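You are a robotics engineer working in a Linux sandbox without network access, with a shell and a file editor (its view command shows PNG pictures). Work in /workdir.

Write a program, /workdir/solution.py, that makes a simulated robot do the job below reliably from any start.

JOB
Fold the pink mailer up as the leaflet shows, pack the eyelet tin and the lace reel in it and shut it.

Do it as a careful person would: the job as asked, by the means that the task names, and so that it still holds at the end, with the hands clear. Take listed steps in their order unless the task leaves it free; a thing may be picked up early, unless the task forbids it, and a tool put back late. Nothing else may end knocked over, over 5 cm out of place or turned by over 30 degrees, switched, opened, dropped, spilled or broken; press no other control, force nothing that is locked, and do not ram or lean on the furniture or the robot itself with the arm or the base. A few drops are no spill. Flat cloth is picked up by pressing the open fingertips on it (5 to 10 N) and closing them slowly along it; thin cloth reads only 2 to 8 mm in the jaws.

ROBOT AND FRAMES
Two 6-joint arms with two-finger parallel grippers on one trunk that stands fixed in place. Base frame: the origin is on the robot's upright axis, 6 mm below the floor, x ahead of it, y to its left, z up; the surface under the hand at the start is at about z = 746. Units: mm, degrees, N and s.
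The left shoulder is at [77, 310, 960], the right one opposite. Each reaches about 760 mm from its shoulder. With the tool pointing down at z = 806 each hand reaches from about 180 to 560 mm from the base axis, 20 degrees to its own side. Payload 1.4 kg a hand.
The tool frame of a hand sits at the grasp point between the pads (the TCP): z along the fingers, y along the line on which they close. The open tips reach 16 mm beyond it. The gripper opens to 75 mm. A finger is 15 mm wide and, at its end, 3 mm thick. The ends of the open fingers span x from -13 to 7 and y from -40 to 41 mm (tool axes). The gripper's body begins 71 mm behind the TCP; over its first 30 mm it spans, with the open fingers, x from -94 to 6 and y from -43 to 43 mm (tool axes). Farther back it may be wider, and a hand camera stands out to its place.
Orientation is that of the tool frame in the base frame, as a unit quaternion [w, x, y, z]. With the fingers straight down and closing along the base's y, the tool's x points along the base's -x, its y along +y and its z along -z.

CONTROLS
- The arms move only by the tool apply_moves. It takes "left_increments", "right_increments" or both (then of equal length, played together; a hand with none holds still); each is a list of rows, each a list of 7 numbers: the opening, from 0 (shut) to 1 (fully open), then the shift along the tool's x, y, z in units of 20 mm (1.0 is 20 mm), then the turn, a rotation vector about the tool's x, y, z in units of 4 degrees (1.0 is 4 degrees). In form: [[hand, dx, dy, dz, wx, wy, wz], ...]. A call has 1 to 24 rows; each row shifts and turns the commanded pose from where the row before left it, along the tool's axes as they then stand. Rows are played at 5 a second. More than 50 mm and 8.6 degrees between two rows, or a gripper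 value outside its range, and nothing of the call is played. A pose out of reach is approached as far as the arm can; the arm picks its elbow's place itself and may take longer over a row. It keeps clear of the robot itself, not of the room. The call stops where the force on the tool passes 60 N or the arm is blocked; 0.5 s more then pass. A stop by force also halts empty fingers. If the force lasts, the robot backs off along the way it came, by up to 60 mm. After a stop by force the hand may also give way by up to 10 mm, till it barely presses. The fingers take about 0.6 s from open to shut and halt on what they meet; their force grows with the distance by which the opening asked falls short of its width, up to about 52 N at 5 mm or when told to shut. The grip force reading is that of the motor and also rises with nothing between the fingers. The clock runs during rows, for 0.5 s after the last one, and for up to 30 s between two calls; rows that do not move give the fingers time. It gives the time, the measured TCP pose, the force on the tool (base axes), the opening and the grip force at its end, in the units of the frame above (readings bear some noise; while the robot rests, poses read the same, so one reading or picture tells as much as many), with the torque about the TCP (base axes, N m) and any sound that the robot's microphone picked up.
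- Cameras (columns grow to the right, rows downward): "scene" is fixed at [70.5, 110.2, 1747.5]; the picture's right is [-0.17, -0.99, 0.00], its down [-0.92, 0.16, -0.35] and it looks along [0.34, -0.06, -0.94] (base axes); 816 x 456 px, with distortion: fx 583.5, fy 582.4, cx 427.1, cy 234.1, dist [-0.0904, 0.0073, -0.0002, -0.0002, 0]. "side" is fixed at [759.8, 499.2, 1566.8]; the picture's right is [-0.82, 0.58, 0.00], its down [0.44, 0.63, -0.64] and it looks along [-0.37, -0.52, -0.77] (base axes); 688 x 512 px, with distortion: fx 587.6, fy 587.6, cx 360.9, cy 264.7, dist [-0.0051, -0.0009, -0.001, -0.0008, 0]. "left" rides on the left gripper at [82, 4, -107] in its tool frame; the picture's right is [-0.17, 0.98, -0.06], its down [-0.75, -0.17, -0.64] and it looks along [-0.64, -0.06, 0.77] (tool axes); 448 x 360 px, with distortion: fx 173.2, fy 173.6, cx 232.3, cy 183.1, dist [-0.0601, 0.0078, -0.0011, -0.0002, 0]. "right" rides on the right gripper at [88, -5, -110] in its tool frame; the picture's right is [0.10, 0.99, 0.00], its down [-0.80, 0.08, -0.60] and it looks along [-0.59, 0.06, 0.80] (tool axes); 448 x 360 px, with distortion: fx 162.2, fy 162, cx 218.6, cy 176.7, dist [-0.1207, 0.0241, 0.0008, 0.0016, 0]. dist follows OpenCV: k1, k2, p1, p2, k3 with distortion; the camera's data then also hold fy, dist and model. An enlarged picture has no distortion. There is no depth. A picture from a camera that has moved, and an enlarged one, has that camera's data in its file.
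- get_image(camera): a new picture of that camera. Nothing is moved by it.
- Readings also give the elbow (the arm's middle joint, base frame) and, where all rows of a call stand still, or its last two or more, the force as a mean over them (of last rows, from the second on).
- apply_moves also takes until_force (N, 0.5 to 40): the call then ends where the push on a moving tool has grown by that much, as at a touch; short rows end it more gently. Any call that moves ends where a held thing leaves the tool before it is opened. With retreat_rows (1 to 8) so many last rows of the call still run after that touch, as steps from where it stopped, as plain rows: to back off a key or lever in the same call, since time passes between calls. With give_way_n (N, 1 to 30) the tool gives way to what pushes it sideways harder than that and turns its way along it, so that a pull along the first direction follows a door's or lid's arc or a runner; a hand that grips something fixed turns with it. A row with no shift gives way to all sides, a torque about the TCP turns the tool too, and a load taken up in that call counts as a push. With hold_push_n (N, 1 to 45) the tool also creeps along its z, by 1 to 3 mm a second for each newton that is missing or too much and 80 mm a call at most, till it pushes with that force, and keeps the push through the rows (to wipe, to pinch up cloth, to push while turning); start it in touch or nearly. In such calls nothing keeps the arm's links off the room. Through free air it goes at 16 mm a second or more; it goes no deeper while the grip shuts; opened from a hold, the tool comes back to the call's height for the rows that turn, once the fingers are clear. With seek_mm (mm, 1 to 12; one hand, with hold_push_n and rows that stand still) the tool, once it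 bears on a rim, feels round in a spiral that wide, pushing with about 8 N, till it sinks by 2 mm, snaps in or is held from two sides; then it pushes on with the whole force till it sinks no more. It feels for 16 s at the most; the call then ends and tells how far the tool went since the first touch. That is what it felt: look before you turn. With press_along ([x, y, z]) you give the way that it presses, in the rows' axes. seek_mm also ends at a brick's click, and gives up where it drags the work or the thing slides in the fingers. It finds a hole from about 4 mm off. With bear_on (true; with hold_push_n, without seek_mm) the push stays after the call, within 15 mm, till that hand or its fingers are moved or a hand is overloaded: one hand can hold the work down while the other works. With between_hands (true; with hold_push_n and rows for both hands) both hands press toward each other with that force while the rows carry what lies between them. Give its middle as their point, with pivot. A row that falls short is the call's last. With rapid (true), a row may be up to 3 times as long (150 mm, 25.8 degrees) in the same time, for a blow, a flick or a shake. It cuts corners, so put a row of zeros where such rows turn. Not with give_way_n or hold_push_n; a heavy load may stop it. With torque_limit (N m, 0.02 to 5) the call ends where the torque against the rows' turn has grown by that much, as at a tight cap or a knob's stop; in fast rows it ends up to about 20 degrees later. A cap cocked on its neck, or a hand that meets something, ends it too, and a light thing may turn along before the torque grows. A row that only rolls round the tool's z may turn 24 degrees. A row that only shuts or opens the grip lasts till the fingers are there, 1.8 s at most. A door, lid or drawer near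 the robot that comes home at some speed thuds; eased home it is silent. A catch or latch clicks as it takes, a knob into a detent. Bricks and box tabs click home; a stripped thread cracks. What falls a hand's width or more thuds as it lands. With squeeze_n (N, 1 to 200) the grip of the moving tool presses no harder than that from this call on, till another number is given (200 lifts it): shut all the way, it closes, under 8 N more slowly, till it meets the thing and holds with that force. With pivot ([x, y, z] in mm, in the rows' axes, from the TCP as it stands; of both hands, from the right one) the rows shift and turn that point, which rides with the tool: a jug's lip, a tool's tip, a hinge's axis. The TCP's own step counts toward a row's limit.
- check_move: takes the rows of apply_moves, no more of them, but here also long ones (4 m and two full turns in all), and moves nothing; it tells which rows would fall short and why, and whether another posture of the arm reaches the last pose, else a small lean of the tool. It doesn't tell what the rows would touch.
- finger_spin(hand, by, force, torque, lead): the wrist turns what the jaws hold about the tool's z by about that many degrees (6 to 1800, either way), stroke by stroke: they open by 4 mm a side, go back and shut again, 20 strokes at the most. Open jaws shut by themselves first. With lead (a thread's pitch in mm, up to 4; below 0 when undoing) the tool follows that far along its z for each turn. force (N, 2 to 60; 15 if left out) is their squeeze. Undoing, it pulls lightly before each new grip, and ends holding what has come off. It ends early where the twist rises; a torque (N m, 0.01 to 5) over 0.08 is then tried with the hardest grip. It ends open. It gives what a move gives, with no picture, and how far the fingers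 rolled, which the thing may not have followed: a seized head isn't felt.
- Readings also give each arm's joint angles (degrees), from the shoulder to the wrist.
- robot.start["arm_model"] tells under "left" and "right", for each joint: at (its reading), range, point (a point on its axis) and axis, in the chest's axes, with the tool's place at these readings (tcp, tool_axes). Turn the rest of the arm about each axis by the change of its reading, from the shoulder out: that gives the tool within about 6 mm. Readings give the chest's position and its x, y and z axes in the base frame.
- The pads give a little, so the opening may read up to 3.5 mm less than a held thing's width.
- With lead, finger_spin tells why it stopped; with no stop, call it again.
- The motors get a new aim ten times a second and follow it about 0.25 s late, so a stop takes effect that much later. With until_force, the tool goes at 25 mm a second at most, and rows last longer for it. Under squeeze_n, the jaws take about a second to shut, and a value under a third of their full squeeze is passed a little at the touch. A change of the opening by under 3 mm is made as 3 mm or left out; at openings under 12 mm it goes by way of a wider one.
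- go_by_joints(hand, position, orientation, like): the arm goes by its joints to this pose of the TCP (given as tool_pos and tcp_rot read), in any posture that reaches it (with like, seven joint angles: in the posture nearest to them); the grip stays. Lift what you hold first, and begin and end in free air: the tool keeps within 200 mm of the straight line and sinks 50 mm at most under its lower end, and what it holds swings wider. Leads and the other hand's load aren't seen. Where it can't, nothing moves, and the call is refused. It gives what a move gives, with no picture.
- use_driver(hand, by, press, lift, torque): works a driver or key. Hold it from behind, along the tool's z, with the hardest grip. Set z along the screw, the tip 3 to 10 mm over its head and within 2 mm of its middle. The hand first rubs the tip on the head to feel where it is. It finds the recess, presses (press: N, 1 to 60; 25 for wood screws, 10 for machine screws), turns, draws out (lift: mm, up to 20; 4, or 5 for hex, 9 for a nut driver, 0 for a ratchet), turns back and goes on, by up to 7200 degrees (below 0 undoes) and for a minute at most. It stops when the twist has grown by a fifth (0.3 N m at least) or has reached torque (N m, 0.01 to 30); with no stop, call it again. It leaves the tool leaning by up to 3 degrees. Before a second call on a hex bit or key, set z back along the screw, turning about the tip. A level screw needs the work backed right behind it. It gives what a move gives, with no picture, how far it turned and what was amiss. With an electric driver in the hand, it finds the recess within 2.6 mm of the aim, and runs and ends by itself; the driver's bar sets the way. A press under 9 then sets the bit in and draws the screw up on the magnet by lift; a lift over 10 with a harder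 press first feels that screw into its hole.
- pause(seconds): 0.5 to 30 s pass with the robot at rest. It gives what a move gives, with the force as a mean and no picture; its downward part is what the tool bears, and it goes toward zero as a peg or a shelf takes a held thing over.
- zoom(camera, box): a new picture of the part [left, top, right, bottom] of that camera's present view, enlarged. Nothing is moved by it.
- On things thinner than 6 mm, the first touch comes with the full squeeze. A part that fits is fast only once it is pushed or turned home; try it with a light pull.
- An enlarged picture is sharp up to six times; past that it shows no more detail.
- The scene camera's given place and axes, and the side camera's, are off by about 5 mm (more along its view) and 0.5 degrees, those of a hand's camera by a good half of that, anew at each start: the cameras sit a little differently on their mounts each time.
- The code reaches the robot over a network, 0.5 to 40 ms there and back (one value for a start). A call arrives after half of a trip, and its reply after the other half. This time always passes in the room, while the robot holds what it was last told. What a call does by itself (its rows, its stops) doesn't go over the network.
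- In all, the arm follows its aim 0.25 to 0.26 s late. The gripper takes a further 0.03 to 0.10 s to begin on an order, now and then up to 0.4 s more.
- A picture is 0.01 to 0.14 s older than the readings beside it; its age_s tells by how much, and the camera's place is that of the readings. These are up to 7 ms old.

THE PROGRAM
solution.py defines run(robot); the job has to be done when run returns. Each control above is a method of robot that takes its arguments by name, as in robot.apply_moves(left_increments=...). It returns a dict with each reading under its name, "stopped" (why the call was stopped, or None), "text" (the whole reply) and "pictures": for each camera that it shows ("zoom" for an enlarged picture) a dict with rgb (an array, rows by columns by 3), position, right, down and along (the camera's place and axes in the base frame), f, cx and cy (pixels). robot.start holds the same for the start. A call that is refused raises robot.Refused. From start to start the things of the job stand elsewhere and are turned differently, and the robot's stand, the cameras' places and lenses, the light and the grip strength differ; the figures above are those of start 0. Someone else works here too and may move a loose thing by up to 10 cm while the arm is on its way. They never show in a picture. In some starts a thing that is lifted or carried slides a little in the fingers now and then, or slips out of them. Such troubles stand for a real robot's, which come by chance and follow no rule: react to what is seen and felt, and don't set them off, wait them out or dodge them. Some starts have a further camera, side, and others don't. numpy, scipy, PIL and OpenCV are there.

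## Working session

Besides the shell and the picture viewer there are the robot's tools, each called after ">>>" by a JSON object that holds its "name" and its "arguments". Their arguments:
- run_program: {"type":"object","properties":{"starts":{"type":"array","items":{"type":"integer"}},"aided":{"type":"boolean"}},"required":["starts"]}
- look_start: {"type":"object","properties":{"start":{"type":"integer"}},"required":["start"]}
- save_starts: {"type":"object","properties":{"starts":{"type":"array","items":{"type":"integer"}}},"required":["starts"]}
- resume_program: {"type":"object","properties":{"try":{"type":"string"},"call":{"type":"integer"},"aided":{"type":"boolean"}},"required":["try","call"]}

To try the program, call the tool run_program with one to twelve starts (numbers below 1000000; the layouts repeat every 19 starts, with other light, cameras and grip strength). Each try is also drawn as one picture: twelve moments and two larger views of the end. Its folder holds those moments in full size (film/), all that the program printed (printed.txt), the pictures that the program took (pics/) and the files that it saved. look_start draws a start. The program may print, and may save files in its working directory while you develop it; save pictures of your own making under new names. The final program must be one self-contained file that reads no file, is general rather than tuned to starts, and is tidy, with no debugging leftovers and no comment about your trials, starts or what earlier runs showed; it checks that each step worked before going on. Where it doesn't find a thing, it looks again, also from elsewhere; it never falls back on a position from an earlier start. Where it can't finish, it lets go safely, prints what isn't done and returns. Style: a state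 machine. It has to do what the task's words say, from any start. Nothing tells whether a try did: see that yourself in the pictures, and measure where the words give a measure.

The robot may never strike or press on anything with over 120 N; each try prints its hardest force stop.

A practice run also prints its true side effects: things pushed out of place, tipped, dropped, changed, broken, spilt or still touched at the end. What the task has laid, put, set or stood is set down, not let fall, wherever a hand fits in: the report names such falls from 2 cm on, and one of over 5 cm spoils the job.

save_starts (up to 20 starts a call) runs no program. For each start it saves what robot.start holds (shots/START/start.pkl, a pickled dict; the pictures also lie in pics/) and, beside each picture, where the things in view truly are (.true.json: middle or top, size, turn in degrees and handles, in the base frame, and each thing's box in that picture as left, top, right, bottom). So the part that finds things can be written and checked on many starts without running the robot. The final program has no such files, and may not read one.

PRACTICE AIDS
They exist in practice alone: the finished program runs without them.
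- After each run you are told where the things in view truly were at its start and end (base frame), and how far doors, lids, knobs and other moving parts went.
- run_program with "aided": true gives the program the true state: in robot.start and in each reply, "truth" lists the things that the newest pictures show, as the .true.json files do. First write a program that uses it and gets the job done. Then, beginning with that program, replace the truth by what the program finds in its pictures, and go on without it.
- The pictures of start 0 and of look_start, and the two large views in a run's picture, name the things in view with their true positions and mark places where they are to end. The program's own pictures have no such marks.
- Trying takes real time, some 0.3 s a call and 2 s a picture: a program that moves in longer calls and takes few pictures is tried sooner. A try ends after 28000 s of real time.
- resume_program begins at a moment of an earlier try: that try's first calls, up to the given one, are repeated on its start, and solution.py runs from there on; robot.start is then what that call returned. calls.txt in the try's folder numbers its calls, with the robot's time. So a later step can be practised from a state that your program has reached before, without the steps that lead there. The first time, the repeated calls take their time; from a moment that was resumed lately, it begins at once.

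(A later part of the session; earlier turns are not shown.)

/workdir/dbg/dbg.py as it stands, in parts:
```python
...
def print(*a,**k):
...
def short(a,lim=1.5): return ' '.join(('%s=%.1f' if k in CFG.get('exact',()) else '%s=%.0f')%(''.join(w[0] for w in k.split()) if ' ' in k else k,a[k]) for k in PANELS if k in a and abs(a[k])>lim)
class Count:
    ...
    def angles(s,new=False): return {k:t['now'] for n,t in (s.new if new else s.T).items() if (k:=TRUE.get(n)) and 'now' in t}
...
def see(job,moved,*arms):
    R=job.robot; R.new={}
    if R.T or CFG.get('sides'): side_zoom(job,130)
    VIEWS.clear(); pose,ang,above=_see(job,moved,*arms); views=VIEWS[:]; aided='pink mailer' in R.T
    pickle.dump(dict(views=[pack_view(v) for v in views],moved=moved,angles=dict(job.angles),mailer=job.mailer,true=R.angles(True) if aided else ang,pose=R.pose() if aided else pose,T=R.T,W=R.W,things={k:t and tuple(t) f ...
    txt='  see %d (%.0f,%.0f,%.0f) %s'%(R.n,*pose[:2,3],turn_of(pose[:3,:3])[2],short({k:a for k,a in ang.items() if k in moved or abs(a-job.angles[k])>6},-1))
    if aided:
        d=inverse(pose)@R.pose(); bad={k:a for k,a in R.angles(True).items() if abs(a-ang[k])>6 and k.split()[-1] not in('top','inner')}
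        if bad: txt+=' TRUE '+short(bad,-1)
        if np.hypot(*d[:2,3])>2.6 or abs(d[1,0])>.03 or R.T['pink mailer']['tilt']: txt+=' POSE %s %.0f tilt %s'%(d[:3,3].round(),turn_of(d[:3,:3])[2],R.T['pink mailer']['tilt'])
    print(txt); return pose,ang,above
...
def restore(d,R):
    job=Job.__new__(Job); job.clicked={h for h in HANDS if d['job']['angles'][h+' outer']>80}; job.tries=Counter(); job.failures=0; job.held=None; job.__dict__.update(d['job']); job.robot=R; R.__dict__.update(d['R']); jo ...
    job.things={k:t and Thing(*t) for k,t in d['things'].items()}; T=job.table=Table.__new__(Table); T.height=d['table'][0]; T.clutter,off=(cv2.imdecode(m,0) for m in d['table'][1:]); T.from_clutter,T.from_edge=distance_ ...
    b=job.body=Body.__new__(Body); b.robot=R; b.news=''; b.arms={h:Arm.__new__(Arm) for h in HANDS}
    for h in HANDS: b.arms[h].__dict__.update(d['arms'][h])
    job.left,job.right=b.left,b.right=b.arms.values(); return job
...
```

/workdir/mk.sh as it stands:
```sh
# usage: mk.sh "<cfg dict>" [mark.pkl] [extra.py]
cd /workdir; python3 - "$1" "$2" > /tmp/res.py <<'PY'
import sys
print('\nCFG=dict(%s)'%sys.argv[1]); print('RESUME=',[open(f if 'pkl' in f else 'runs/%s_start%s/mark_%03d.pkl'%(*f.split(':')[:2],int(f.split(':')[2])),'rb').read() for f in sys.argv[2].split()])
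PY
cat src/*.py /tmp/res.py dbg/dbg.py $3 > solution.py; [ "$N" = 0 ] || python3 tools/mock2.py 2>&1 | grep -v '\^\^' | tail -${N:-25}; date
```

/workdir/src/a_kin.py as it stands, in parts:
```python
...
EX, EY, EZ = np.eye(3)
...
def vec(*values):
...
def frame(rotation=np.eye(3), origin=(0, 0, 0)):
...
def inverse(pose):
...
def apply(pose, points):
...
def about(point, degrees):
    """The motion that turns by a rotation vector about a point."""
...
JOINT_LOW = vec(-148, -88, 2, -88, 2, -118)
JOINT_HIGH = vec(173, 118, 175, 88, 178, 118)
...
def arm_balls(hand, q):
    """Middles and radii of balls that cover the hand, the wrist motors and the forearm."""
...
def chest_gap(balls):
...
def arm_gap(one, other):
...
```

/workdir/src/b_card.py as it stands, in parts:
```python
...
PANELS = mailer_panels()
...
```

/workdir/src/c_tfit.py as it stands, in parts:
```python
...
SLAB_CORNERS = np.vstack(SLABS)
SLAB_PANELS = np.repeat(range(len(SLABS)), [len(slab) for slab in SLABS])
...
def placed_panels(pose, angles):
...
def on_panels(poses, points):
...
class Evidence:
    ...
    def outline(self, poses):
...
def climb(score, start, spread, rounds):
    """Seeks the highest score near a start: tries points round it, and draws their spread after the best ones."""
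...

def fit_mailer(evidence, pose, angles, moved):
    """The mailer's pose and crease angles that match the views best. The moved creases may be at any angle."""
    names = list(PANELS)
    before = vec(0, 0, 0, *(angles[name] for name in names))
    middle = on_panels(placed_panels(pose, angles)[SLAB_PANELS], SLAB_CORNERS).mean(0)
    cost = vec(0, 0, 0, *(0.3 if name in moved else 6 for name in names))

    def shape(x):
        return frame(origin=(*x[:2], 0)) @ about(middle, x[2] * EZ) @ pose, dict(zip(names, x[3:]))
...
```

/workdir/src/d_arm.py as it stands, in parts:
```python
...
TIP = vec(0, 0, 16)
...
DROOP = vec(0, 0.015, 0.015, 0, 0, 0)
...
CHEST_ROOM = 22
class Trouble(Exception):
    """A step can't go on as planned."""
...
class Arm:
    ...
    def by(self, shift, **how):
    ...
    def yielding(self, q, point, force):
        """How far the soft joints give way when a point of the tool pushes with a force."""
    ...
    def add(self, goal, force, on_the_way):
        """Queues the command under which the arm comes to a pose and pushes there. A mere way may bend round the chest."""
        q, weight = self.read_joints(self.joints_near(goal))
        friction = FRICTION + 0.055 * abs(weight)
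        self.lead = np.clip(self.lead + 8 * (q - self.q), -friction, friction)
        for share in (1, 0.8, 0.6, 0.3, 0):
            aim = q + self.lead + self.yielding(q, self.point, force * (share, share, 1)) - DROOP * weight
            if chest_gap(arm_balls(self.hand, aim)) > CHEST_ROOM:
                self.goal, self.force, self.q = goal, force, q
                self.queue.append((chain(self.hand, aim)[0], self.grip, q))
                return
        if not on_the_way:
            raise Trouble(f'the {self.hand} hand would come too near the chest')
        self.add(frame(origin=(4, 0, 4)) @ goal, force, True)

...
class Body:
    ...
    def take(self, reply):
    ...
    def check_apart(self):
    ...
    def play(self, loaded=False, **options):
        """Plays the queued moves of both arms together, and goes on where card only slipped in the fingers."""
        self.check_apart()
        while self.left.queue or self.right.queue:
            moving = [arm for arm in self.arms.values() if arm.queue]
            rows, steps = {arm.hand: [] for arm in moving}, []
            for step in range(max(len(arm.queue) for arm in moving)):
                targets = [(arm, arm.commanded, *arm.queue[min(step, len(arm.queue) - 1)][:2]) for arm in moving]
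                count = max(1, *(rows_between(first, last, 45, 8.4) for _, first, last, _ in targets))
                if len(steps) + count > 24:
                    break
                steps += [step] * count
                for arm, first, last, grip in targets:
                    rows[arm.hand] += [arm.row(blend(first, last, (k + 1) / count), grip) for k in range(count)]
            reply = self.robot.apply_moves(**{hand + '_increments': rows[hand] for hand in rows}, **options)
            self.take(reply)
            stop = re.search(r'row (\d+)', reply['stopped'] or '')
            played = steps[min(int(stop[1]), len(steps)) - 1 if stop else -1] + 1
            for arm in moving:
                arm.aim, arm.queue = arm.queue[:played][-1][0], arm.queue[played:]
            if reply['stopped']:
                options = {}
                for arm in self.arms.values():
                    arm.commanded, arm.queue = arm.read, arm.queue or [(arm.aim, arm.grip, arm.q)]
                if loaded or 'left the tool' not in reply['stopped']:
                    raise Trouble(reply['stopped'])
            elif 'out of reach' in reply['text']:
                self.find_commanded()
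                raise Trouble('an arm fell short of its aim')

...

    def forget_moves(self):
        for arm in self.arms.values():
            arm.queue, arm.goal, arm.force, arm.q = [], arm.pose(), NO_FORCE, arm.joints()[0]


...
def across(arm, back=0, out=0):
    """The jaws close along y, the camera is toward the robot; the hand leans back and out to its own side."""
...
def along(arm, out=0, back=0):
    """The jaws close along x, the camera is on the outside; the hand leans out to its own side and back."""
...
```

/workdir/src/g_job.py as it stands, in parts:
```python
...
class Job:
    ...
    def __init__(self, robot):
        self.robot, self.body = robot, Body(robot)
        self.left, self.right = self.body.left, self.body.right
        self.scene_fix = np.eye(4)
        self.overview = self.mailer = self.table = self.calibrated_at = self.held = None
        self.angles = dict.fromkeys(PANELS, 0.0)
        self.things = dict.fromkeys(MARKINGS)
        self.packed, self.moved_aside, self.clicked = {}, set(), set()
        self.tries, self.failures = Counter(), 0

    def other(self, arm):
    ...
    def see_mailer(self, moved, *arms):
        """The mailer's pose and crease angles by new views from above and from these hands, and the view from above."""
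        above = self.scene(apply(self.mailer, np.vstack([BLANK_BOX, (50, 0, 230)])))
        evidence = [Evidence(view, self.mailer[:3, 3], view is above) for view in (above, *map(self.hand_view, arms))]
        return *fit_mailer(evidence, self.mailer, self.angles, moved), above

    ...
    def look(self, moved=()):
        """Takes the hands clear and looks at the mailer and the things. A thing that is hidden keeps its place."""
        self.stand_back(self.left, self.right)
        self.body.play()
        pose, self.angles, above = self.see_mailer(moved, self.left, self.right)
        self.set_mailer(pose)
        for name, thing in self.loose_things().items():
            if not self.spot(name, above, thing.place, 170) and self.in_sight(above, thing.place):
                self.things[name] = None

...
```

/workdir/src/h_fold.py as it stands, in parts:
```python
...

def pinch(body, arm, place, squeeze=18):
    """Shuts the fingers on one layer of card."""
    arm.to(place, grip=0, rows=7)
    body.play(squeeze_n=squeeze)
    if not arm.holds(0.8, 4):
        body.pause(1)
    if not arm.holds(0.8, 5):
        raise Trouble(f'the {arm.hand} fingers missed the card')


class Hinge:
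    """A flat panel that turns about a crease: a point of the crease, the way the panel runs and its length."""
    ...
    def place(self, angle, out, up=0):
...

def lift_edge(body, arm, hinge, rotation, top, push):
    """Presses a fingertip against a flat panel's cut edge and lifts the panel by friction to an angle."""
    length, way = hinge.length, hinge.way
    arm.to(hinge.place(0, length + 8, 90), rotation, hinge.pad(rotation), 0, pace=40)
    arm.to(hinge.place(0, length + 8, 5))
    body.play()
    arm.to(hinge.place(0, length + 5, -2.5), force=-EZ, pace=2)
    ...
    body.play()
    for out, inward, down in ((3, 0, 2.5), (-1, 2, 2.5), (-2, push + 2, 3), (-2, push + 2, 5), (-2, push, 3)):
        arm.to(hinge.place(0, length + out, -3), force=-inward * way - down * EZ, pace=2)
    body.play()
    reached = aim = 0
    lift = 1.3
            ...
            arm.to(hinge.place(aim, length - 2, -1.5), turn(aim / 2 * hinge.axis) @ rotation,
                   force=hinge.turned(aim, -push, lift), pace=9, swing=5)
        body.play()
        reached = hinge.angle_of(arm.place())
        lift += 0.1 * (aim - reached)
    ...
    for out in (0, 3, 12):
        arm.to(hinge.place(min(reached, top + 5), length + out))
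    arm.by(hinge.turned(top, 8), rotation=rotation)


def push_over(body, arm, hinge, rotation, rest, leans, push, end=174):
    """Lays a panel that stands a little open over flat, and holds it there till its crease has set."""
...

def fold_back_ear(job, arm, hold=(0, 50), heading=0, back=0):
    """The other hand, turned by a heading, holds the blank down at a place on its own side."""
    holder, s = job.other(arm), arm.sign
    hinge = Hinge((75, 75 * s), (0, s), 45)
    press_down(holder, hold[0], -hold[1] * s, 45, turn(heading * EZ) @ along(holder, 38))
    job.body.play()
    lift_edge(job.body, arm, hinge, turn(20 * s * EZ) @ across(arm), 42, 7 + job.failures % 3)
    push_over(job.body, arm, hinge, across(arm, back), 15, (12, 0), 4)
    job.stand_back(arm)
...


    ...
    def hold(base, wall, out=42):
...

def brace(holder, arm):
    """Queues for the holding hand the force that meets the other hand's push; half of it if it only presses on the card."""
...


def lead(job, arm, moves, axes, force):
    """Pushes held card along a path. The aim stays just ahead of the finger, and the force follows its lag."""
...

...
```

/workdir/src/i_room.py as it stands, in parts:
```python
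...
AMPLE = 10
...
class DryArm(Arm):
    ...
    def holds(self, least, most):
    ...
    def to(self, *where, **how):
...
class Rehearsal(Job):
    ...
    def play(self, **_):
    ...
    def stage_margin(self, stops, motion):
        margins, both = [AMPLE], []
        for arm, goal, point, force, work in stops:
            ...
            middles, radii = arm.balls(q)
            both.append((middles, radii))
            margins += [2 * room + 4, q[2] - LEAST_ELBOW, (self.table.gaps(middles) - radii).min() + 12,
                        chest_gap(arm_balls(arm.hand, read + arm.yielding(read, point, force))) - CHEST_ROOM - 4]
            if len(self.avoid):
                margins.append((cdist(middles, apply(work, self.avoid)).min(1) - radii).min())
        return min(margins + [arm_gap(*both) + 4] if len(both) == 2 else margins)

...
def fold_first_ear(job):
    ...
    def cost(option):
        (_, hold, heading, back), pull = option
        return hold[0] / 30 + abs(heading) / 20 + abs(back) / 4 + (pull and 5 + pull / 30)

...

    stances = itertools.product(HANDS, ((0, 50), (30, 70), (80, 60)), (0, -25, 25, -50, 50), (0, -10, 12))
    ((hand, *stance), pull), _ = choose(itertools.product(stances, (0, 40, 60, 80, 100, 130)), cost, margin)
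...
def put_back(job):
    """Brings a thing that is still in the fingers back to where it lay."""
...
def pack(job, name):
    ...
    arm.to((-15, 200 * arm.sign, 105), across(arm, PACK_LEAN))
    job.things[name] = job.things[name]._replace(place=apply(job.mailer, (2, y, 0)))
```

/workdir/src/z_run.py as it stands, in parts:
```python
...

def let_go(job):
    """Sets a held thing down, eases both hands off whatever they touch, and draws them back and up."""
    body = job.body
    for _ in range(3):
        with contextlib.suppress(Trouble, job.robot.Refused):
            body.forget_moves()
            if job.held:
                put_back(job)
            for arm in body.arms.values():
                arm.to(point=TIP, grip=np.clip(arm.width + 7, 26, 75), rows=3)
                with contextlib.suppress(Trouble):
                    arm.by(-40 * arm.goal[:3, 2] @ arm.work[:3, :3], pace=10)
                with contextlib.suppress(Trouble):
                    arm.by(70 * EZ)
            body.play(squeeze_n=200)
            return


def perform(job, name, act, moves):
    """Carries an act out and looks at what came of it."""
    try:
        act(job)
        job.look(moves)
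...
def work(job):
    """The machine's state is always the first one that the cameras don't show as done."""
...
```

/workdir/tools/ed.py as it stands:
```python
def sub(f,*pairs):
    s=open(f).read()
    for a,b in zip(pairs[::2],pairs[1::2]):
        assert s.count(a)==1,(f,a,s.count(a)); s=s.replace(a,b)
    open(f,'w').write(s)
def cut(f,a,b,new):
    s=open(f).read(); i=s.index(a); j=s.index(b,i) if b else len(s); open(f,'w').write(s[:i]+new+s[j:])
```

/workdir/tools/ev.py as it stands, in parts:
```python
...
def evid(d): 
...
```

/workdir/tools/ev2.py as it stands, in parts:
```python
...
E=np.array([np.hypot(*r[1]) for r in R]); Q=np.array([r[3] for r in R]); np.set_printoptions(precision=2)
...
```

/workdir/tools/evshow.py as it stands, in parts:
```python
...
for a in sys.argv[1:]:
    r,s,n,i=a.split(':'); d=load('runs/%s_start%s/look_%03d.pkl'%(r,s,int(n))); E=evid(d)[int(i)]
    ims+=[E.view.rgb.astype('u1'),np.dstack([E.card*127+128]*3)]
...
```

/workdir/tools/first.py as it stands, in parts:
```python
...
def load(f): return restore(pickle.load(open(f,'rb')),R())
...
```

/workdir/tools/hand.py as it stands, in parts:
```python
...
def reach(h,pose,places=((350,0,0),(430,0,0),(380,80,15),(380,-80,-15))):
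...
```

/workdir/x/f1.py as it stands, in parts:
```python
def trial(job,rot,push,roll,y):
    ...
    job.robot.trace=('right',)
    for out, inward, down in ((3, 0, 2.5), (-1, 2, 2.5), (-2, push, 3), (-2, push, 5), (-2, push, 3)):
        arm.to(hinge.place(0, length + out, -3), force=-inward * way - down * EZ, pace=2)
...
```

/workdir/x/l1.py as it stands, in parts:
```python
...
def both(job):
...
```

>>> {"name": "resume_program", "arguments": {"try": "088_start4", "call": 309, "aided": true}}

```text
start 4: the program ran to its end; ended at 688 s after 68 calls; force stops 0; side effects: none; picture: runs/090_start4/film.png
truly, at the start (base frame, mm): pink mailer middle [436.0, -11.0, 743.0], turned -81.0 degrees; eyelet tin middle [687.0, 296.0, 750.0], turned -120.0 degrees; pink mailer inside top [440.0, -11.0, 745.0], turned -81.0 degrees; lace reel middle [616.0, -177.0, 751.0], turned -180.0 degrees; spacer strip middle [440.0, 521.0, 754.0], turned -3.0 degrees; spacer strip middle [437.0, 474.0, 744.0], turned -3.0 degrees; spacer strip middle [443.0, 569.0, 754.0], turned -3.0 degrees; yellow baby t-shirt middle [452.0, -408.0, 763.0], its own corners (two of the hem, then the upper outer ends) [[387.0, -483.0, 743.0], [438.0, -472.0, 763.0], [541.0, -493.0, 745.0], [421.0, -313.0, 743.0]], the middle of its top edge [537.0, -442.0, 750.0], 26% lying open; board rest middle [422.0, 603.0, 747.0], turned 20.0 degrees; book page middle [461.0, 335.0, 755.0], turned -114.0 degrees; spacer strip middle [446.0, 617.0, 753.0], turned -4.0 degrees; spacer strip middle [448.0, 665.0, 751.0], turned -4.0 degrees; board rest middle [502.0, 316.0, 746.0], turned -114.0 degrees; book page middle [543.0, 298.0, 755.0], turned -114.0 degrees; thumb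 nut middle [582.0, 389.0, 748.0], turned 45.0 degrees; book back board middle [587.0, 561.0, 765.0], turned -93.0 degrees
truly, at the end (base frame, mm): pink mailer middle [390.0, -37.0, 777.0], turned -90.0 degrees; eyelet tin middle [687.0, 296.0, 750.0], turned -120.0 degrees; pink mailer inside top [393.0, -37.0, 776.0], turned -90.0 degrees; lace reel middle [506.0, -274.0, 751.0], turned 171.0 degrees; pink mailer right inner wall middle [406.0, -211.0, 793.0], turned to -0.2 degrees (shut 90.0, open 0.0); pink mailer right wall top middle [401.0, -178.0, 788.0], turned to -0.7 degrees (shut 90.0, open 0.0); pink mailer left wall top middle [424.0, 79.0, 814.0], turned to 43.4 degrees (shut 90.0, open 0.0); pink mailer right outer wall middle [395.0, -146.0, 782.0], turned to 12.9 degrees (shut 90.0, open 0.0); pink mailer left inner wall middle [434.0, 51.0, 824.0], turned to 64.1 degrees (shut 90.0, open 0.0); pink mailer right front ear middle [389.0, -108.0, 823.0], turned to 100.8 degrees (shut 90.0, open 0.0); pink mailer left outer wall middle [405.0, 60.0, 794.0], turned to 51.3 degrees (shut 90.0, open 0.0); book page middle [461.0, 335.0, 755.0], turned -114.0 degrees; pink mailer left front ear middle [388.0, 38.0, 823.0], turned to 87.8 degrees (shut 90.0, open 0.0); yellow baby t-shirt middle [452.0, -408.0, 763.0], its own corners (two of the hem, then the upper outer ends) [[387.0, -483.0, 743.0], [438.0, -472.0, 763.0], [541.0, -493.0, 745.0], [421.0, -313.0, 743.0]], the middle of its top edge [537.0, -442.0, 750.0], 26% lying open; board rest middle [502.0, 316.0, 746.0], turned -114.0 degrees; book page middle [543.0, 298.0, 755.0], turned -114.0 degrees
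truly, parts that move: pink mailer left inner wall turns from 90 (shut) to 0 (open) degrees: -0 at the start, -5.8 to 115.1 on the way, 64.1 at the end; pink mailer right inner wall turns from 90 (shut) to 0 (open) degrees: -0 at the start, -0.2 to 1.2 on the way, -0.2 at the end; pink mailer left wall top turns from 90 (shut) to 0 (open) degrees: -0 at the start, -6.5 to 78.4 on the way, 43.4 at the end; pink mailer left outer wall turns from 90 (shut) to 0 (open) degrees: -0 at the start, -16.3 to 90.9 on the way, 51.3 at the end; pink mailer left back ear turns from 90 (shut) to 0 (open) degrees: 0 at the start, 0 to 172 on the way, 89.5 at the end; pink mailer left front ear turns from 90 (shut) to 0 (open) degrees: -0 at the start, -18.5 to 172 on the way, 87.8 at the end; pink mailer left lid wing turns from 90 (shut) to 0 (open) degrees: 0 at the start, -2.5 to 0.2 on the way, -1.3 at the end; pink mailer back wall turns from 90 (shut) to 0 (open) degrees: -0 at the start, -0 to 91.8 on the way, 90.8 at the end
```

```bash
cd /workdir; cat > lk.sh <<'E'
# lk.sh try : lock trace
cd /workdir; cat runs/$1/log.txt | sed -E 's/\b(lw|rw|flap|lid|r[oti])=-?[0-9]\b ?//g; s/\b(rbe|rfe|lbe|lfe)=(8[7-9]|9[0-9]|10[0-3])\b ?//g; s/\blo=(89|90|91) ?//; s/ +/ /g; s/\.0\b//g; s/\. / /g; s/\.\]/]/g; s/\[ /[/g' | cut -c1-170
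E
sh lk.sh 089_start7; sh lk.sh 090_start4
```

```text
MARK 260 lock the left inner wall t=591
take_bac r 66,-71,46 off 2,-2,1 F 0,0,0 w30 | == 263 [-0 -1 0] 0 front=85 back=38 li=20 
pinch r 66,-75,46 off 0,-0,0 F 0,0,0 w2 | == 266 [-1 -0 0] -1 front=85 back=38 li=20 
swing_ba r 21,-75,40 off -2,-0,-0 F -0.8,0,-0.6 w3 | == 269 [-3 -1 0] -1 front=85 back=92 li=20 
 see 272 (405,-56,-8) back=89 TRUE 
 fine l [-11 167 147] w74 r [23 -73 40] w3 == 274 [-0 0 0] -0 front=85 back=92 lt=37 li=20 
 fine l [-8 139 106] w74 r [23 -73 40] w3 == 276 [-0 0 0] -0 front=85 back=92 lt=37 li=20 
 fine l [-13 85 95] w74 r [23 -73 40] w3 == 278 [-1 0 0] -0 back=92 lo=66 lt=41 li=21 
 fine l [-1 28 80] w61 r [24 -81 40] w3 == 280 [7 -4 0] -5 back=92 lo=82 lt=54 li=29 rbe=86
roll_sid l -12,26,62 off 8,-0,5 F 0,-1.5,-2 w61 | == 283 [6 -4 0] -5 front=85 lo=85 lt=62 li=33 rbe=86
 fine l [-6 41 44] w55 r [24 -79 40] w3 == 285 [5 -3 0] -4 front=85 back=91 lt=74 li=37 
 fine l [-6 48 29] w42 r [24 -79 40] w3 == 287 [5 -3 0] -4 front=85 back=91 lt=76 li=61 
roll_sid l -12,56,19 off 5,-1,4 F 0,0,-0.6 w25 | == 290 [4 -3 0] -4 front=85 back=91 lt=82 li=78 
 fine l [-7 73 12] w11 r [24 -80 40] w3 == 292 [4 -4 0] -4 front=85 back=91 lt=71 li=109 
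 fine l [-9 73 12] w9 r [25 -78 41] w3 == 294 [4 -4 0] -2 front=85 back=91 lt=69 li=111 
roll_sid l -12,74,10 off 2,1,2 F 0,0,1 w9 | == 297 [4 -1 1] -1 1 front=85 back=91 lt=67 li=113 
draw_tab l -12,74,10 off -3,3,-2 F 0,0,-16 w9 | == 300 [2 -1 0] -2 front=85 back=91 lt=70 li=110 
draw_tab l -12,74,10 off -5,4,-3 F 0,0,-20 w9 | == 303 [2 -0 0] -2 front=85 back=91 lt=70 li=110 
draw_tab l -12,74,10 off -5,4,-3 F 0,0,-20 w9 | == 306 [2 -0 0] -2 front=85 back=91 lt=70 li=110 
 fine l [-8 72 14] w36 r [24 -75 41] w3 == 308 [2 -0 0] -1 front=85 back=91 lo=88 lt=68 li=93 
 fine l [-8 60 27] w50 r [24 -75 41] w3 == 310 [2 1 0] -2 front=85 back=91 lo=85 lt=55 li=81 
 fine l [-8 58 47] w74 r [24 -75 41] w3 == 312 [1 -0 0] -1 front=85 back=91 lo=76 lt=45 li=64 
 fine l [-9 55 73] w74 r [24 -75 41] w3 == 314 [-0 -1 0] -0 1 back=91 lo=79 lt=45 li=64 
 fine l [-4 72 110] w74 r [24 -75 41] w3 == 316 [-0 -1 0] -0 back=91 lt=45 li=64 
 fine l [-5 134 137] w74 r [24 -75 41] w3 == 318 [-0 -1 0] -0 front=85 back=91 lt=45 li=64 
 fine l [-7 206 133] w74 r [24 -75 41] w3 == 320 [-0 -1 0] -0 front=85 back=91 lt=45 
lock_sid l -7,231,130 off -1,-0,0 F 0,0,0 w74 | == 323 [-0 -1 0] -0 front=85 back=91 lt=45 
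 see 328 (411,-51,-10) front=99 back=28 flap=-14 lo=78 lt=87 li=125 TRUE lo=52 POSE [-5 -6 12] 2 tilt 15
 thing 328 reel 0.95 [244 -330] -0
 thing 328 tin 0.84 [510 310] 1 err [-4 4]
MARK 328 end t=639
MARK 309 lock the left inner wall t=641
take_bac r 61,-71,47 off -1,2,0 F 0,0,0 w30 | == 312 [1 -1 0] -0 front=84 back=42 li=15 ro=13
pinch r 61,-75,47 off 2,1,-1 F 0,0,0 w2 | == 315 [0 0 0] 1 front=84 back=42 li=15 ro=13
swing_ba r 21,-75,40 off -2,1,-1 F -0.8,0,-0.6 w2 | == 318 [-4 -1 0] 2 front=84 back=92 li=15 ro=13
 see 321 (381,-34,1) back=89 lt=29 rbe=115 TRUE 
 fine l [5 155 151] w74 r [21 -74 39] w2 == 323 [1 1 0] -0 front=84 back=92 lt=36 li=15 ro=13
 fine l [-11 127 111] w74 r [21 -74 39] w2 == 325 [1 1 0] -0 front=84 back=92 lt=36 li=15 ro=13
 fine l [-14 78 98] w74 r [21 -74 39] w2 == 327 [1 1 0] -0 back=92 lo=72 lt=40 li=15 ro=13
 fine l [-5 29 78] w61 r [21 -79 39] w3 == 329 [6 -4 0] -4 back=92 lo=84 lt=58 li=24 ro=13
roll_sid l -12,26,62 off 6,-1,2 F 0,-1.5,-2 w61 | == 332 [6 -4 0] -4 front=84 lo=86 lt=66 li=28 ro=13
 fine l [-6 42 43] w56 r [22 -79 39] w3 == 334 [6 -4 0] -3 front=84 back=91 lo=88 lt=78 li=34 ro=13
 fine l [-6 46 30] w42 r [21 -79 39] w3 == 336 [6 -3 0] -3 front=84 back=91 lo=88 lt=77 li=58 ro=13
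roll_sid l -12,56,19 off 6,-1,4 F 0,0,-0.6 w25 | == 339 [5 -3 0] -3 front=84 back=91 lo=88 lt=77 li=83 ro=13
 fine l [-7 72 12] w12 r [21 -79 39] w3 == 341 [5 -4 0] -3 front=84 back=91 lt=69 li=110 ro=13
 fine l [-8 73 13] w9 r [22 -78 40] w3 == 343 [6 -4 1] -2 1 front=84 back=91 lt=67 li=113 ro=13
roll_sid l -12,74,10 off 3,0,3 F 0,0,1 w9 | == 346 [6 -2 2] -1 1 front=84 back=91 lt=65 li=115 ro=13
draw_tab l -12,74,10 off -2,4,-1 F 0,0,-16 w9 | == 349 [3 -1 1] -1 front=84 back=91 lt=70 li=110 ro=13
draw_tab l -12,74,10 off -5,2,-2 F 0,0,-20 w9 | == 352 [3 -1 0] -1 front=84 back=91 lt=69 li=111 ro=13
draw_tab l -12,74,10 off -5,2,-2 F 0,0,-20 w9 | == 355 [3 -1 0] -1 front=84 back=91 lt=70 li=111 ro=13
 fine l [-6 68 16] w36 r [22 -76 39] w3 == 357 [3 -1 1] -1 1 front=84 back=91 lo=88 lt=65 li=92 ro=13
 fine l [-8 59 27] w50 r [22 -75 39] w3 == 359 [3 -0 1] -1 1 front=84 back=91 lo=85 lt=54 li=81 ro=13
 fine l [-11 55 46] w74 r [22 -75 39] w3 == 361 [3 -1 1] -0 1 front=84 back=91 lo=76 lt=44 li=64 ro=13
 fine l [-11 54 74] w74 r [22 -75 39] w3 == 363 [2 -1 1] -0 1 back=91 lo=78 lt=44 li=64 ro=13
 fine l [-7 70 110] w74 r [22 -75 39] w3 == 365 [2 -1 1] -0 1 front=84 back=91 lt=44 li=64 ro=13
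 fine l [2 129 137] w74 r [22 -75 39] w3 == 367 [2 -1 1] -0 1 front=84 back=91 lt=44 li=64 ro=13
 fine l [22 190 132] w74 r [22 -75 39] w3 == 369 [2 -1 1] -0 1 front=84 back=91 lt=44 li=64 ro=13
lock_sid l 35,229,130 off -1,-0,-1 F 0,0,0 w74 | == 372 [2 -1 1] -0 1 front=84 back=91 ro=13
 see 377 (409,-34,-2) back=-14 lbe=76 lo=65 lt=-9 li=72 rbe=83 rw=-12 ro=22 TRUE lo=51 ro=13 POSE [-20 -9 34] 2 tilt 44
 thing 377 reel 0.88 [506 -278] -1
 thing 377 tin 0.75 [683 291] 61 err [-3 1]
MARK 377 end t=688
```

```bash
cd /workdir
sed -n '251,262p' runs/088_start12/calls.txt | cut -c1-260; sed -n '362,368p' runs/088_start8/calls.txt | cut -c1-260; python3 tools/mont.py v/m.png 4 330 $(ls runs/088_start12/pics/* | awk -F/ '{n=substr($NF,1,3)+0; if (n>=254 && n<=262) print}') $(ls runs/088_start13/pics/* | awk -F/ '{n=substr($NF,1,3)+0; if (n>=310 && n<=317) print}')
```

```text
251 554.3 s apply_moves
252 557.5 s apply_moves
253 559.1 s apply_moves
254 560.4 s go_by_joints
255 561.1 s go_by_joints
256 563.6 s apply_moves
257 566.2 s apply_moves
258 566.2 s zoom
259 566.2 s zoom
260 566.2 s get_image
261 566.3 s get_image
262 575.0 s apply_moves
362 760.8 s apply_moves
363 762.3 s apply_moves
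364 763.0 s go_by_joints
365 763.8 s go_by_joints
366 766.4 s apply_moves
367 769.9 s apply_moves
368 769.9 s zoomTraceback (most recent call last):
  File "/workdir/tools/mont.py", line 15, in <module>
    mont(sys.argv[4:],sys.argv[1],int(sys.argv[2]),int(sys.argv[3]))
    ~~~~^^^^^^^^^^^^^^^^^^^^^^^^^^^^^^^^^^^^^^^^^^^^^^^^^^^^^^^^^^^^
  File "/workdir/tools/mont.py", line 4, in mont
    ims=[Image.open(f).convert('RGB') if isinstance(f,str) else f for f in files]
         ~~~~~~~~~~^^^
    raise UnidentifiedImageError(msg)
PIL.UnidentifiedImageError: cannot identify image file 'runs/088_start12/pics/254_zoom.json'
```

View /workdir/v/m.png

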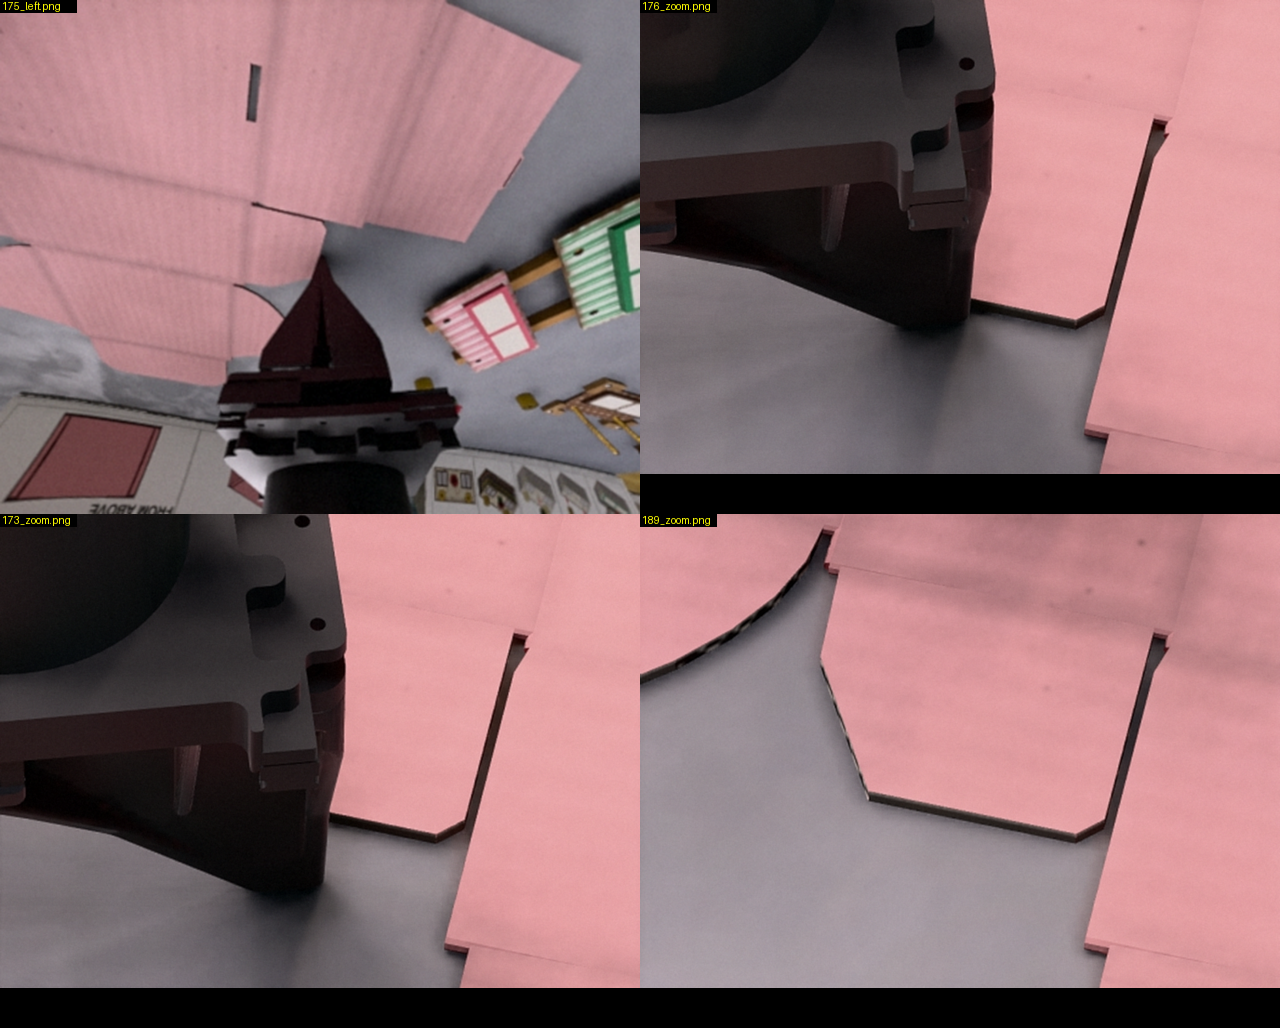

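```bash
cd /workdir && python3 - <<'E'
exec(open('tools/ed.py').read())
sub('src/d_arm.py',
"""            aim = q + self.lead + self.yielding(q, self.point, force * (share, share, 1)) - DROOP * weight
""","""            aim = q + self.lead + self.yielding(q, self.point, force * (share, share, 1)) - DROOP * weight
            aim = np.clip(aim, JOINT_LOW + 0.5, JOINT_HIGH - 0.5)
""")
cut('src/d_arm.py',"            stop = re.search(r'row","    def forget_moves",'''            short = re.search(r'out of reach.*short by ([\\d.]+) mm', reply['text'])
            stop = re.search(r'row (\\d+)', reply['stopped'] or short and short[0] or '')
            played = steps[min(int(stop[1]), len(steps)) - 1 if stop else -1] + 1
            for arm in moving:
                arm.aim, arm.queue = arm.queue[:played][-1][0], arm.queue[played:]
            if reply['stopped'] or short:
                options = {}
                for arm in self.arms.values():
                    arm.commanded = arm.read if reply['stopped'] else self.settle(arm)
                    arm.queue = arm.queue or [(arm.aim, arm.grip, arm.q)]
                if reply['stopped'] and (loaded or 'left the tool' not in reply['stopped']):
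                    raise Trouble(reply['stopped'])
                shortfall += float(short[1]) + 3 if short else 0
                if shortfall > 40:
                    raise Trouble('an arm falls short of its aim')

    def settle(self, arm):
        """Makes the pose where a hand is its commanded one, and gives that."""
        pose = arm.read
        x, y, z, w = Rotation.from_matrix(pose[:3, :3]).as_quat()
        try:
            self.take(self.robot.go_by_joints(hand=arm.hand, position=pose[:3, 3].tolist(), orientation=[w, x, y, z]))
        except self.robot.Refused:
            return arm.aim
        return pose

''')
sub('src/d_arm.py','''and goes on where card only slipped in the fingers."""
        self.check_apart()
''','''and goes on where card slipped or an arm fell a little short."""
        self.check_apart()
        shortfall = 0
''')
cut('src/z_run.py','def let_go(job)','def perform','''def let_go(job):
    """Sets a held thing down and draws the open hands back and up, last the one that holds the mailer."""
    body, mishaps = job.body, contextlib.suppress(Trouble, job.robot.Refused)
    arms = sorted(body.arms.values(), key=lambda arm: (arm.holds(0.8, 5), -arm.force[2]))
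    if job.held:
        with mishaps:
            body.forget_moves()
            put_back(job)
    for arm in arms:
        for _ in range(3):
            with mishaps:
                body.forget_moves()
                arm.to(point=TIP, grip=74 if arm.holds(5, 76) else 30, rows=4)
                with mishaps:
                    arm.by(-50 * arm.goal[:3, 2] @ arm.work[:3, :3], pace=10)
                with mishaps:
                    arm.by((0, 25 * arm.sign, 70))
                body.play(squeeze_n=200)
                break


''')
sub('src/h_fold.py',
"def lift_edge(body, arm, hinge, rotation, top, push):","def lift_edge(job, arm, hinge, rotation, top, push):",
"    length, way = hinge.length, hinge.way\n    arm.to(hinge.place(0, length + 8, 90)","    body, holder, length, way = job.body, job.other(arm), hinge.length, hinge.way\n    arm.to(hinge.place(0, length + 8, 90)",
"(-2, push + 2, 3), (-2, push + 2, 5), (-2, push, 3)):","(-2, push, 3), (-2, push, 5), (-2, push, 3)):",
"""down * EZ, pace=2)
    body.play()""","""down * EZ, pace=2)
        brace(holder, arm)
    body.play()""",
"""pace=9, swing=5)
        body.play()""","""pace=9, swing=5)
        brace(holder, arm)
        body.play()""",
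"""length + out))
    arm.by(hinge""","""length + out))
        brace(holder, arm)
    arm.by(hinge""",
"hold=(0, 50), heading=0","hold=(20, 40), heading=0",
"""    hinge = Hinge((75, 75 * s), (0, s), 45)
""","",
"""along(holder, 38))
    job.body.play()
    lift_edge(job.body, arm, hinge,""","""along(holder, 38))
    holder.to(force=-17 * EZ)
    job.body.play()
    lift_edge(job, arm, Hinge((64, 75 * s), (0, s), 45),""",
"push_over(job.body, arm, hinge, across(arm, back), 15,","push_over(job.body, arm, Hinge((72, 75 * s), (0, s), 45), across(arm, back), 15,")
s=open('src/h_fold.py').read(); i=s.index('def brace'); j=s.index('def lead'); b=s[i:j]; s=s[:i]+s[j:]; s=s.replace('def pinch(',b+'def pinch(',1); open('src/h_fold.py','w').write(s)
sub('src/i_room.py',"return hold[0] / 30 + abs(heading)","return abs(hold[0] - 45) / 12 + abs(heading)","((0, 50), (30, 70), (80, 60))","((0, 50), (20, 50), (40, 65), (80, 60))",
"""        margins, both = [AMPLE], []""","""        margins, real, commanded = [AMPLE], [], []""",
"""            both.append((middles, radii))
""","""            real.append((middles, radii))
            commanded.append(arm_balls(arm.hand, read + arm.yielding(read, point, force)))
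""","chest_gap(arm_balls(arm.hand, read + arm.yielding(read, point, force))) - CHEST_ROOM - 4]","chest_gap(commanded[-1]) - CHEST_ROOM - 4]",
"return min(margins + [arm_gap(*both) + 4] if len(both) == 2 else margins)","return min(margins + [arm_gap(*real) + 4, arm_gap(*commanded) + 7] if len(stops) == 2 else margins)",
"    job.things[name] = job.things[name]._replace(place=apply(job.mailer, (2, y, 0)))\n","    job.packed[name] = y\n")
E
grep -n "JOINT_LOW\|JOINT_HIGH" src/a_kin.py | head -3; cat tools/ev2.py; sed -n 1,64p src/b_card.py | grep -n "PANELS" | head
```

```text
65:JOINT_LOW = vec(-148, -88, 2, -88, 2, -118)
66:JOINT_HIGH = vec(173, 118, 175, 88, 178, 118)
102:    return q, min(np.min(q - JOINT_LOW), np.min(JOINT_HIGH - q), (upper + fore - 8 - span) / 2)
"""refit all looks whose prior was sane; stats"""
exec(open('/workdir/tools/ev.py').read().split("if __name__")[0])
import glob
def two(f):
    d=load(f)
    if 'moved' not in d: return
    bad=[k for k,a in d['true'].items() if abs(a-d['angles'][k])>30 and k not in d['moved'] and k.split()[-1] not in('top','inner')]
    if bad or min(np.linalg.norm(v.pose[:3,3]-d['mailer'][:3,3]) for v in d['V'])<220: return
    t=time.time(); spoil(d,f); E=evid(d); pose,ang=fit_mailer(E,d['mailer'],d['angles'],d['moved']); P=placed_panels(pose,ang); e=inverse(d['pose'])@P[0]
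    q=[cv2.mean(x.card,x.outline(P))[0] for x in E]
    for h in HANDS:
        for a in (ang,d['true']):
            if h+' top' in d['true'] and h+' inner' in d['true']: a[h+' inner']+=a[h+' top']; a[h+' top']=0
    return f,e[:2,3],np.degrees(np.arctan2(-e[0,1],e[1,1])),q,{k:(round(ang[k]),round(a)) for k,a in d['true'].items() if abs(ang[k]-a)>7 and not('ear' in k and 85<a<92) and k.split()[-1] not in('top','inner')},time.time()-t,ang
R=[r for r in mp.Pool(2).map(two,sys.argv[1:],4) if r]
pickle.dump(R,open('v/ev2.pkl','wb'))
E=np.array([np.hypot(*r[1]) for r in R]); Q=np.array([r[3] for r in R]); np.set_printoptions(precision=2)
print(len(R),'err pct',np.percentile(E,[50,90,97]),'q',np.percentile(Q[E<4],[0,2,10,50],axis=0).T,'t',np.mean([r[5] for r in R]))
for r in R:
    if np.hypot(*r[1])>3 or abs(r[2])>2 or r[4]: print(r[0][5:-4].replace('start','').replace('look_',''),r[1].round(),round(r[2]),np.array(r[3]),r[4])
40:PANELS = mailer_panels()
46:    for name, (parent, point, way, _) in PANELS.items():
64:SLABS = [np.vstack([outline + CARD / 2 * EZ, outline - CARD / 2 * EZ]) for *_, outline in PANELS.values()]
```

```bash
cd /workdir && python3 - <<'E'
exec(open('tools/ed.py').read())
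cut('src/c_tfit.py','def fit_mailer',None,'''def fit_mailer(evidence, pose, guesses, moved):
    """The mailer's pose and crease angles that match the views best, from guesses at the angles.

    The moved creases may be at any angle.
    """
    names = list(PANELS)
    priors = np.array([[0, 0, 0, *map(guess.get, names)] for guess in guesses])
    middle = on_panels(placed_panels(pose, guesses[0])[SLAB_PANELS], SLAB_CORNERS).mean(0)
    cost = vec(0, 0, 0, *(0.3 if name in moved else 6 for name in names))
    base, back, lid, *free = [3 + names.index(name) for name in ('base', 'back', 'lid', *moved)]

    def shape(x):
        return frame(origin=(*x[:2], 0)) @ about(middle, x[2] * EZ) @ pose, dict(zip(names, x[3:]))

    def score(x):
        poses = placed_panels(*shape(x))
        overbent = abs(x[3:] - np.clip(x[3:], *CREASE_RANGES.T)).sum() + max(x[base] - x[back] - 3, 0)
        return sum(view.score(poses) for view in evidence) - cost @ np.minimum(abs(x - priors).min(0), 40) - 500 * overbent

    def scan(x, axes, *ranges):
        steps = [np.eye(len(x))[axes].T @ step for step in itertools.product(*ranges)]
        return max([x] + [x + step for step in steps], key=score)

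    def refine(x, axes, spread, rounds):
        basis = np.eye(len(x))[axes]
        spreads = spread * np.r_[1, 1, 0.7, [1.5] * (len(axes) - 3)]
        return x + climb(lambda step: score(x + step @ basis), 0 * spreads, spreads, rounds) @ basis

    def locate(prior, yaw, tipped):
        x = np.r_[0, 0, yaw, tipped, prior[4:]]
        for step in (64, 32, 32, 16, 16, 8, 4):
            x = scan(x, [0, 1, 2], (-step, 0, step), (-step, 0, step), (-step / 2, 0, step / 2))
        return x

    starts = [(priors[0], yaw, 0) for yaw in (-60, 60)]
    for prior in np.unique(priors, axis=0):
        starts += [(prior, 0, share * prior[back]) for share in ((0, 0.5, 1) if 10 < prior[back] < 70 else (0,))]
    x = max(itertools.starmap(locate, starts), key=score)
    for spread in (4, 2):
        for axis in free:
            x = scan(x, [axis], np.arange(-12, 150, 4) - x[axis])
        for pair in itertools.combinations(free, 2) if spread > 2 else ():
            x = scan(x, list(pair), *(np.arange(0, 121, 12) - x[axis] for axis in pair))
        x = scan(x, [base], vec(0, x[back] * (x[back] < 70)) - x[base])
        x = refine(x, sorted({0, 1, 2, back, *free, *[base] * int(x[base] > 5)}), spread, 12)
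        for axis in range(4, len(x)):
            x = scan(x, [axis], spread * vec(-7, -5, -3, -2, -1, 1, 2, 3, 5, 7))
    return shape(refine(x, [0, 1, 2] + free, 0.7, 6))
''')
sub('src/c_tfit.py',"""[:-1]

""","""[:-1]
CREASE_RANGE = {'base': (-2, 90), 'back': (-3, 93), 'lid': (-12, 95), 'outer': (-3, 92), 'top': (-5, 99)}
CREASE_RANGES = np.array([CREASE_RANGE.get(name.split()[-1], (-16, 150)) for name in PANELS])

""")
sub('src/g_job.py',"fit_mailer(evidence, self.mailer, self.angles, moved)","fit_mailer(evidence, self.mailer, [self.angles, self.seen], moved)",
"""        self.angles = dict.fromkeys(PANELS, 0.0)
""","""        self.angles, self.seen = dict.fromkeys(PANELS, 0.0), dict.fromkeys(PANELS, 0.0)
""","""        pose, self.angles, above = self.see_mailer(moved, self.left, self.right)
""","""        pose, self.seen, above = self.see_mailer(moved, self.left, self.right)
        self.angles = dict(self.seen)
""")
sub('dbg/dbg.py',"job.held=None;","job.held=None; job.seen=dict(d['job']['angles']);")
E
sed -n 1,40p tools/ev.py | cut -c1-260
```

```text
exec(open('/workdir/tools/looks.py').read())
import multiprocessing as mp, os
cv2.setNumThreads(1)
def evid(d): 
    m=d['mailer'][:3,3]; return [Evidence(d['V'][0],m,True)]+[Evidence(v,m,False) for v in d['V'][1:]]
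def spoil(d,f):
    if os.environ.get('SPOIL'):
        r=np.random.default_rng(int(f[-7:-4])); a=r.uniform(0,360); d['mailer']=frame(origin=(100*cos(a),100*sin(a),0))@d['mailer']@frame(turn(r.uniform(-30,30)*EZ))
def one(f):
    d=load(f); t=time.time(); spoil(d,f); E=evid(d); pose,ang=fit_mailer(E,d['mailer'],d['angles'],d['moved']); e=inverse(d['pose'])@pose; p=inverse(d['pose'])@d['mailer']
    for h in HANDS:
        for a in (ang,d['true']):
            if h+' top' in d['true'] and h+' inner' in d['true']: a[h+' inner']+=a[h+' top']; a[h+' top']=0
    if np.hypot(*e[:2,3])<2 and abs(e[1,0])<.02 and all(abs(ang[k]-a)<5 for k,a in d['true'].items()): return
    return '%s prior %s err %s %.1f | %s | %.1fs'%(f[5:-4].replace('start','').replace('look_',''),p[:2,3].round(),e[:2,3],turn_of(e[:3,:3])[2],' '.join('%s%s %.0f/%.0f'%('*'*(k in d['moved']),''.join(w[0] for w in k.split()) if ' ' in k else k,ang[k],a) for k
def draw(d,pose,ang):
    ims=[]
    for E in evid(d):
        im=E.view.rgb.clip(0,255).astype('u1').copy(); im=cv2.resize(im,None,fx=2,fy=2); P=placed_panels(pose,ang); pts=[]
        for T,(*_,o) in zip(P,PANELS.values()): px=E.view.pixels(apply(T,o))*2+.5; pts.append(px); cv2.polylines(im,[np.round(px*16).astype('i4')],True,(0,255,0),1,cv2.LINE_AA,4)
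        c=np.vstack(pts); lo=np.maximum(c.min(0)-40,0).astype(int); hi=(c.max(0)+40).astype(int); ev=np.dstack([E.card*127+128,E.card*127+128 if E.edges is None else E.edges*200+55,E.card*127+128]); ev=cv2.resize(ev,None,fx=2,fy=2)
        ims+=[im[lo[1]:hi[1],lo[0]:hi[0]],ev[lo[1]:hi[1],lo[0]:hi[0]]]
    return ims[::2]+ims[1::2]
if __name__=='__main__':
    if sys.argv[1]=='show':
        d=load(sys.argv[2]); pose,ang=fit_mailer(evid(d),d['mailer'],d['angles'],d['moved']); print(short(ang)); print(short(d['true'])); show(draw(d,pose,ang),3,450)
    else:
        for l in mp.Pool(2).imap(one,sys.argv[1:]):
            if l: print(l)
```

```bash
cd /workdir && sed -i 's/base, back, lid, \*free = \[3 + names.index(name) for name in (.base., .back., .lid., \*moved)\]/base, back, *free = [3 + names.index(name) for name in ('"'base', 'back'"', *moved)]/' src/c_tfit.py && sed -i "s/d\['mailer'\],d\['angles'\],d\['moved'\]/d['mailer'],[d['angles'],d.get('seen',d['angles'])],d['moved']/g" tools/ev.py tools/ev2.py && sed -i "s/moved=moved,angles=dict(job.angles),/moved=moved,angles=dict(job.angles),seen=job.seen,/" dbg/dbg.py && N=0 sh mk.sh "" && cat > tools/ev3.py <<'E'
"""refit looks that follow a sane look; prints mismatches, old -> new. args: try dirs; env STEP= subsample of good ones"""
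exec(open('/workdir/tools/ev.py').read().split("if __name__")[0])
import glob,re
def quality(E,P):
    x=E[0]; m=x.outline(P); pink=(x.card>0).astype('u1'); n,lab=cv2.connectedComponents(pink); own=np.isin(lab,np.unique(lab[(m>0)&(pink>0)]))
    return [cv2.mean(x.card,m)[0],(own&(cv2.dilate(m,np.ones((5,5)))==0)).sum()/m.sum()]+[cv2.mean(x.card,x.outline(P))[0] for x in E[1:]]
def two(a):
    f,mk,oldbad=a; d=load(f); seen=d.get('seen') or pickle.load(open(mk,'rb'))['job']['angles']
    t=time.time(); E=evid(d); pose,ang=fit_mailer(E,d['mailer'],[d['angles'],seen],d['moved']); P=placed_panels(pose,ang); e=inverse(d['pose'])@P[0]; t=time.time()-t
    return f,e[:2,3],np.degrees(np.arctan2(-e[0,1],e[1,1])),quality(E,P),{k:(round(ang[k]),round(a)) for k,a in d['true'].items() if abs(ang[k]-a)>8 and not(85<a<92 and 'ear' in k) and not('wing' in k and a<2) and k.split()[-1] not in('top','inner')},t,oldbad,round(ang['base']),d['T']['pink mailer']['tilt']
jobs=[]; k=0
for r in sys.argv[1:]:
    sane=True
    for l in open(r+'/log.txt'):
        if l.startswith('MARK'): mk='%s/mark_%03d.pkl'%(r,int(l.split()[1]))
        if l.startswith('  see'):
            m=re.search(r'POSE \[ *(\S+) +(\S+) +(\S+)\]',l); bad=bool(m) and (np.hypot(float(m[1]),float(m[2]))>12 or 'base=' not in l and float(m[3])>5); k+=1
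            if sane and (bad or 'lid=1' in l or k%int(os.environ.get('STEP',1))==0): jobs.append(('%s/look_%03d.pkl'%(r,int(l.split()[1])),mk,bad))
            sane=not bad
R=mp.Pool(2).map(two,jobs,2); E=np.array([np.hypot(*r[1]) for r in R]); np.set_printoptions(precision=2)
print(len(R),'err pct',np.percentile(E,[50,90,97]),'q',np.percentile([r[3][:3] for r in R if np.hypot(*r[1])<4],[0,5,50,95,100],axis=0).T,'t',np.mean([r[5] for r in R]))
for r in R:
    if np.hypot(*r[1])>3 or abs(r[2])>2 or r[4] or r[6]: print(r[0][5:-4].replace('start','').replace('look_',''),'WASBAD'*r[6],r[1].round(),round(r[2]),np.array(r[3]),r[4],*r[7:] if r[8] else ())
E
time STEP=4 python3 tools/ev3.py runs/088_start* runs/089* runs/090* | sed "s/'//g"
```

```text
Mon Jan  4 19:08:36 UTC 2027
91 err pct [0.81 1.79 2.49] q [[0.44 0.65 0.97 0.99 0.99]
 [0.   0.   0.   0.08 1.03]
 [0.82 0.85 0.92 0.97 0.99]] t 3.2208541382800093
088_12/250  [ 1. -1.] 1 [0.62 1.03 0.83] {right outer: (28, 10), lid: (-10, 0)}Traceback (most recent call last):
  File "/workdir/tools/ev3.py", line 23, in <module>
    if np.hypot(*r[1])>3 or abs(r[2])>2 or r[4] or r[6]: print(r[0][5:-4].replace('start','').replace('look_',''),'WASBAD'*r[6],r[1].round(),round(r[2]),np.array(r[3]),r[4],*r[7:] if r[8] else ())
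                                                                                                                  ~~~~~~~~^~~~~
TypeError: can't multiply sequence by non-int of type 'numpy.bool'

real	2m28.944s
user	4m53.498s
sys	0m0.454s
```

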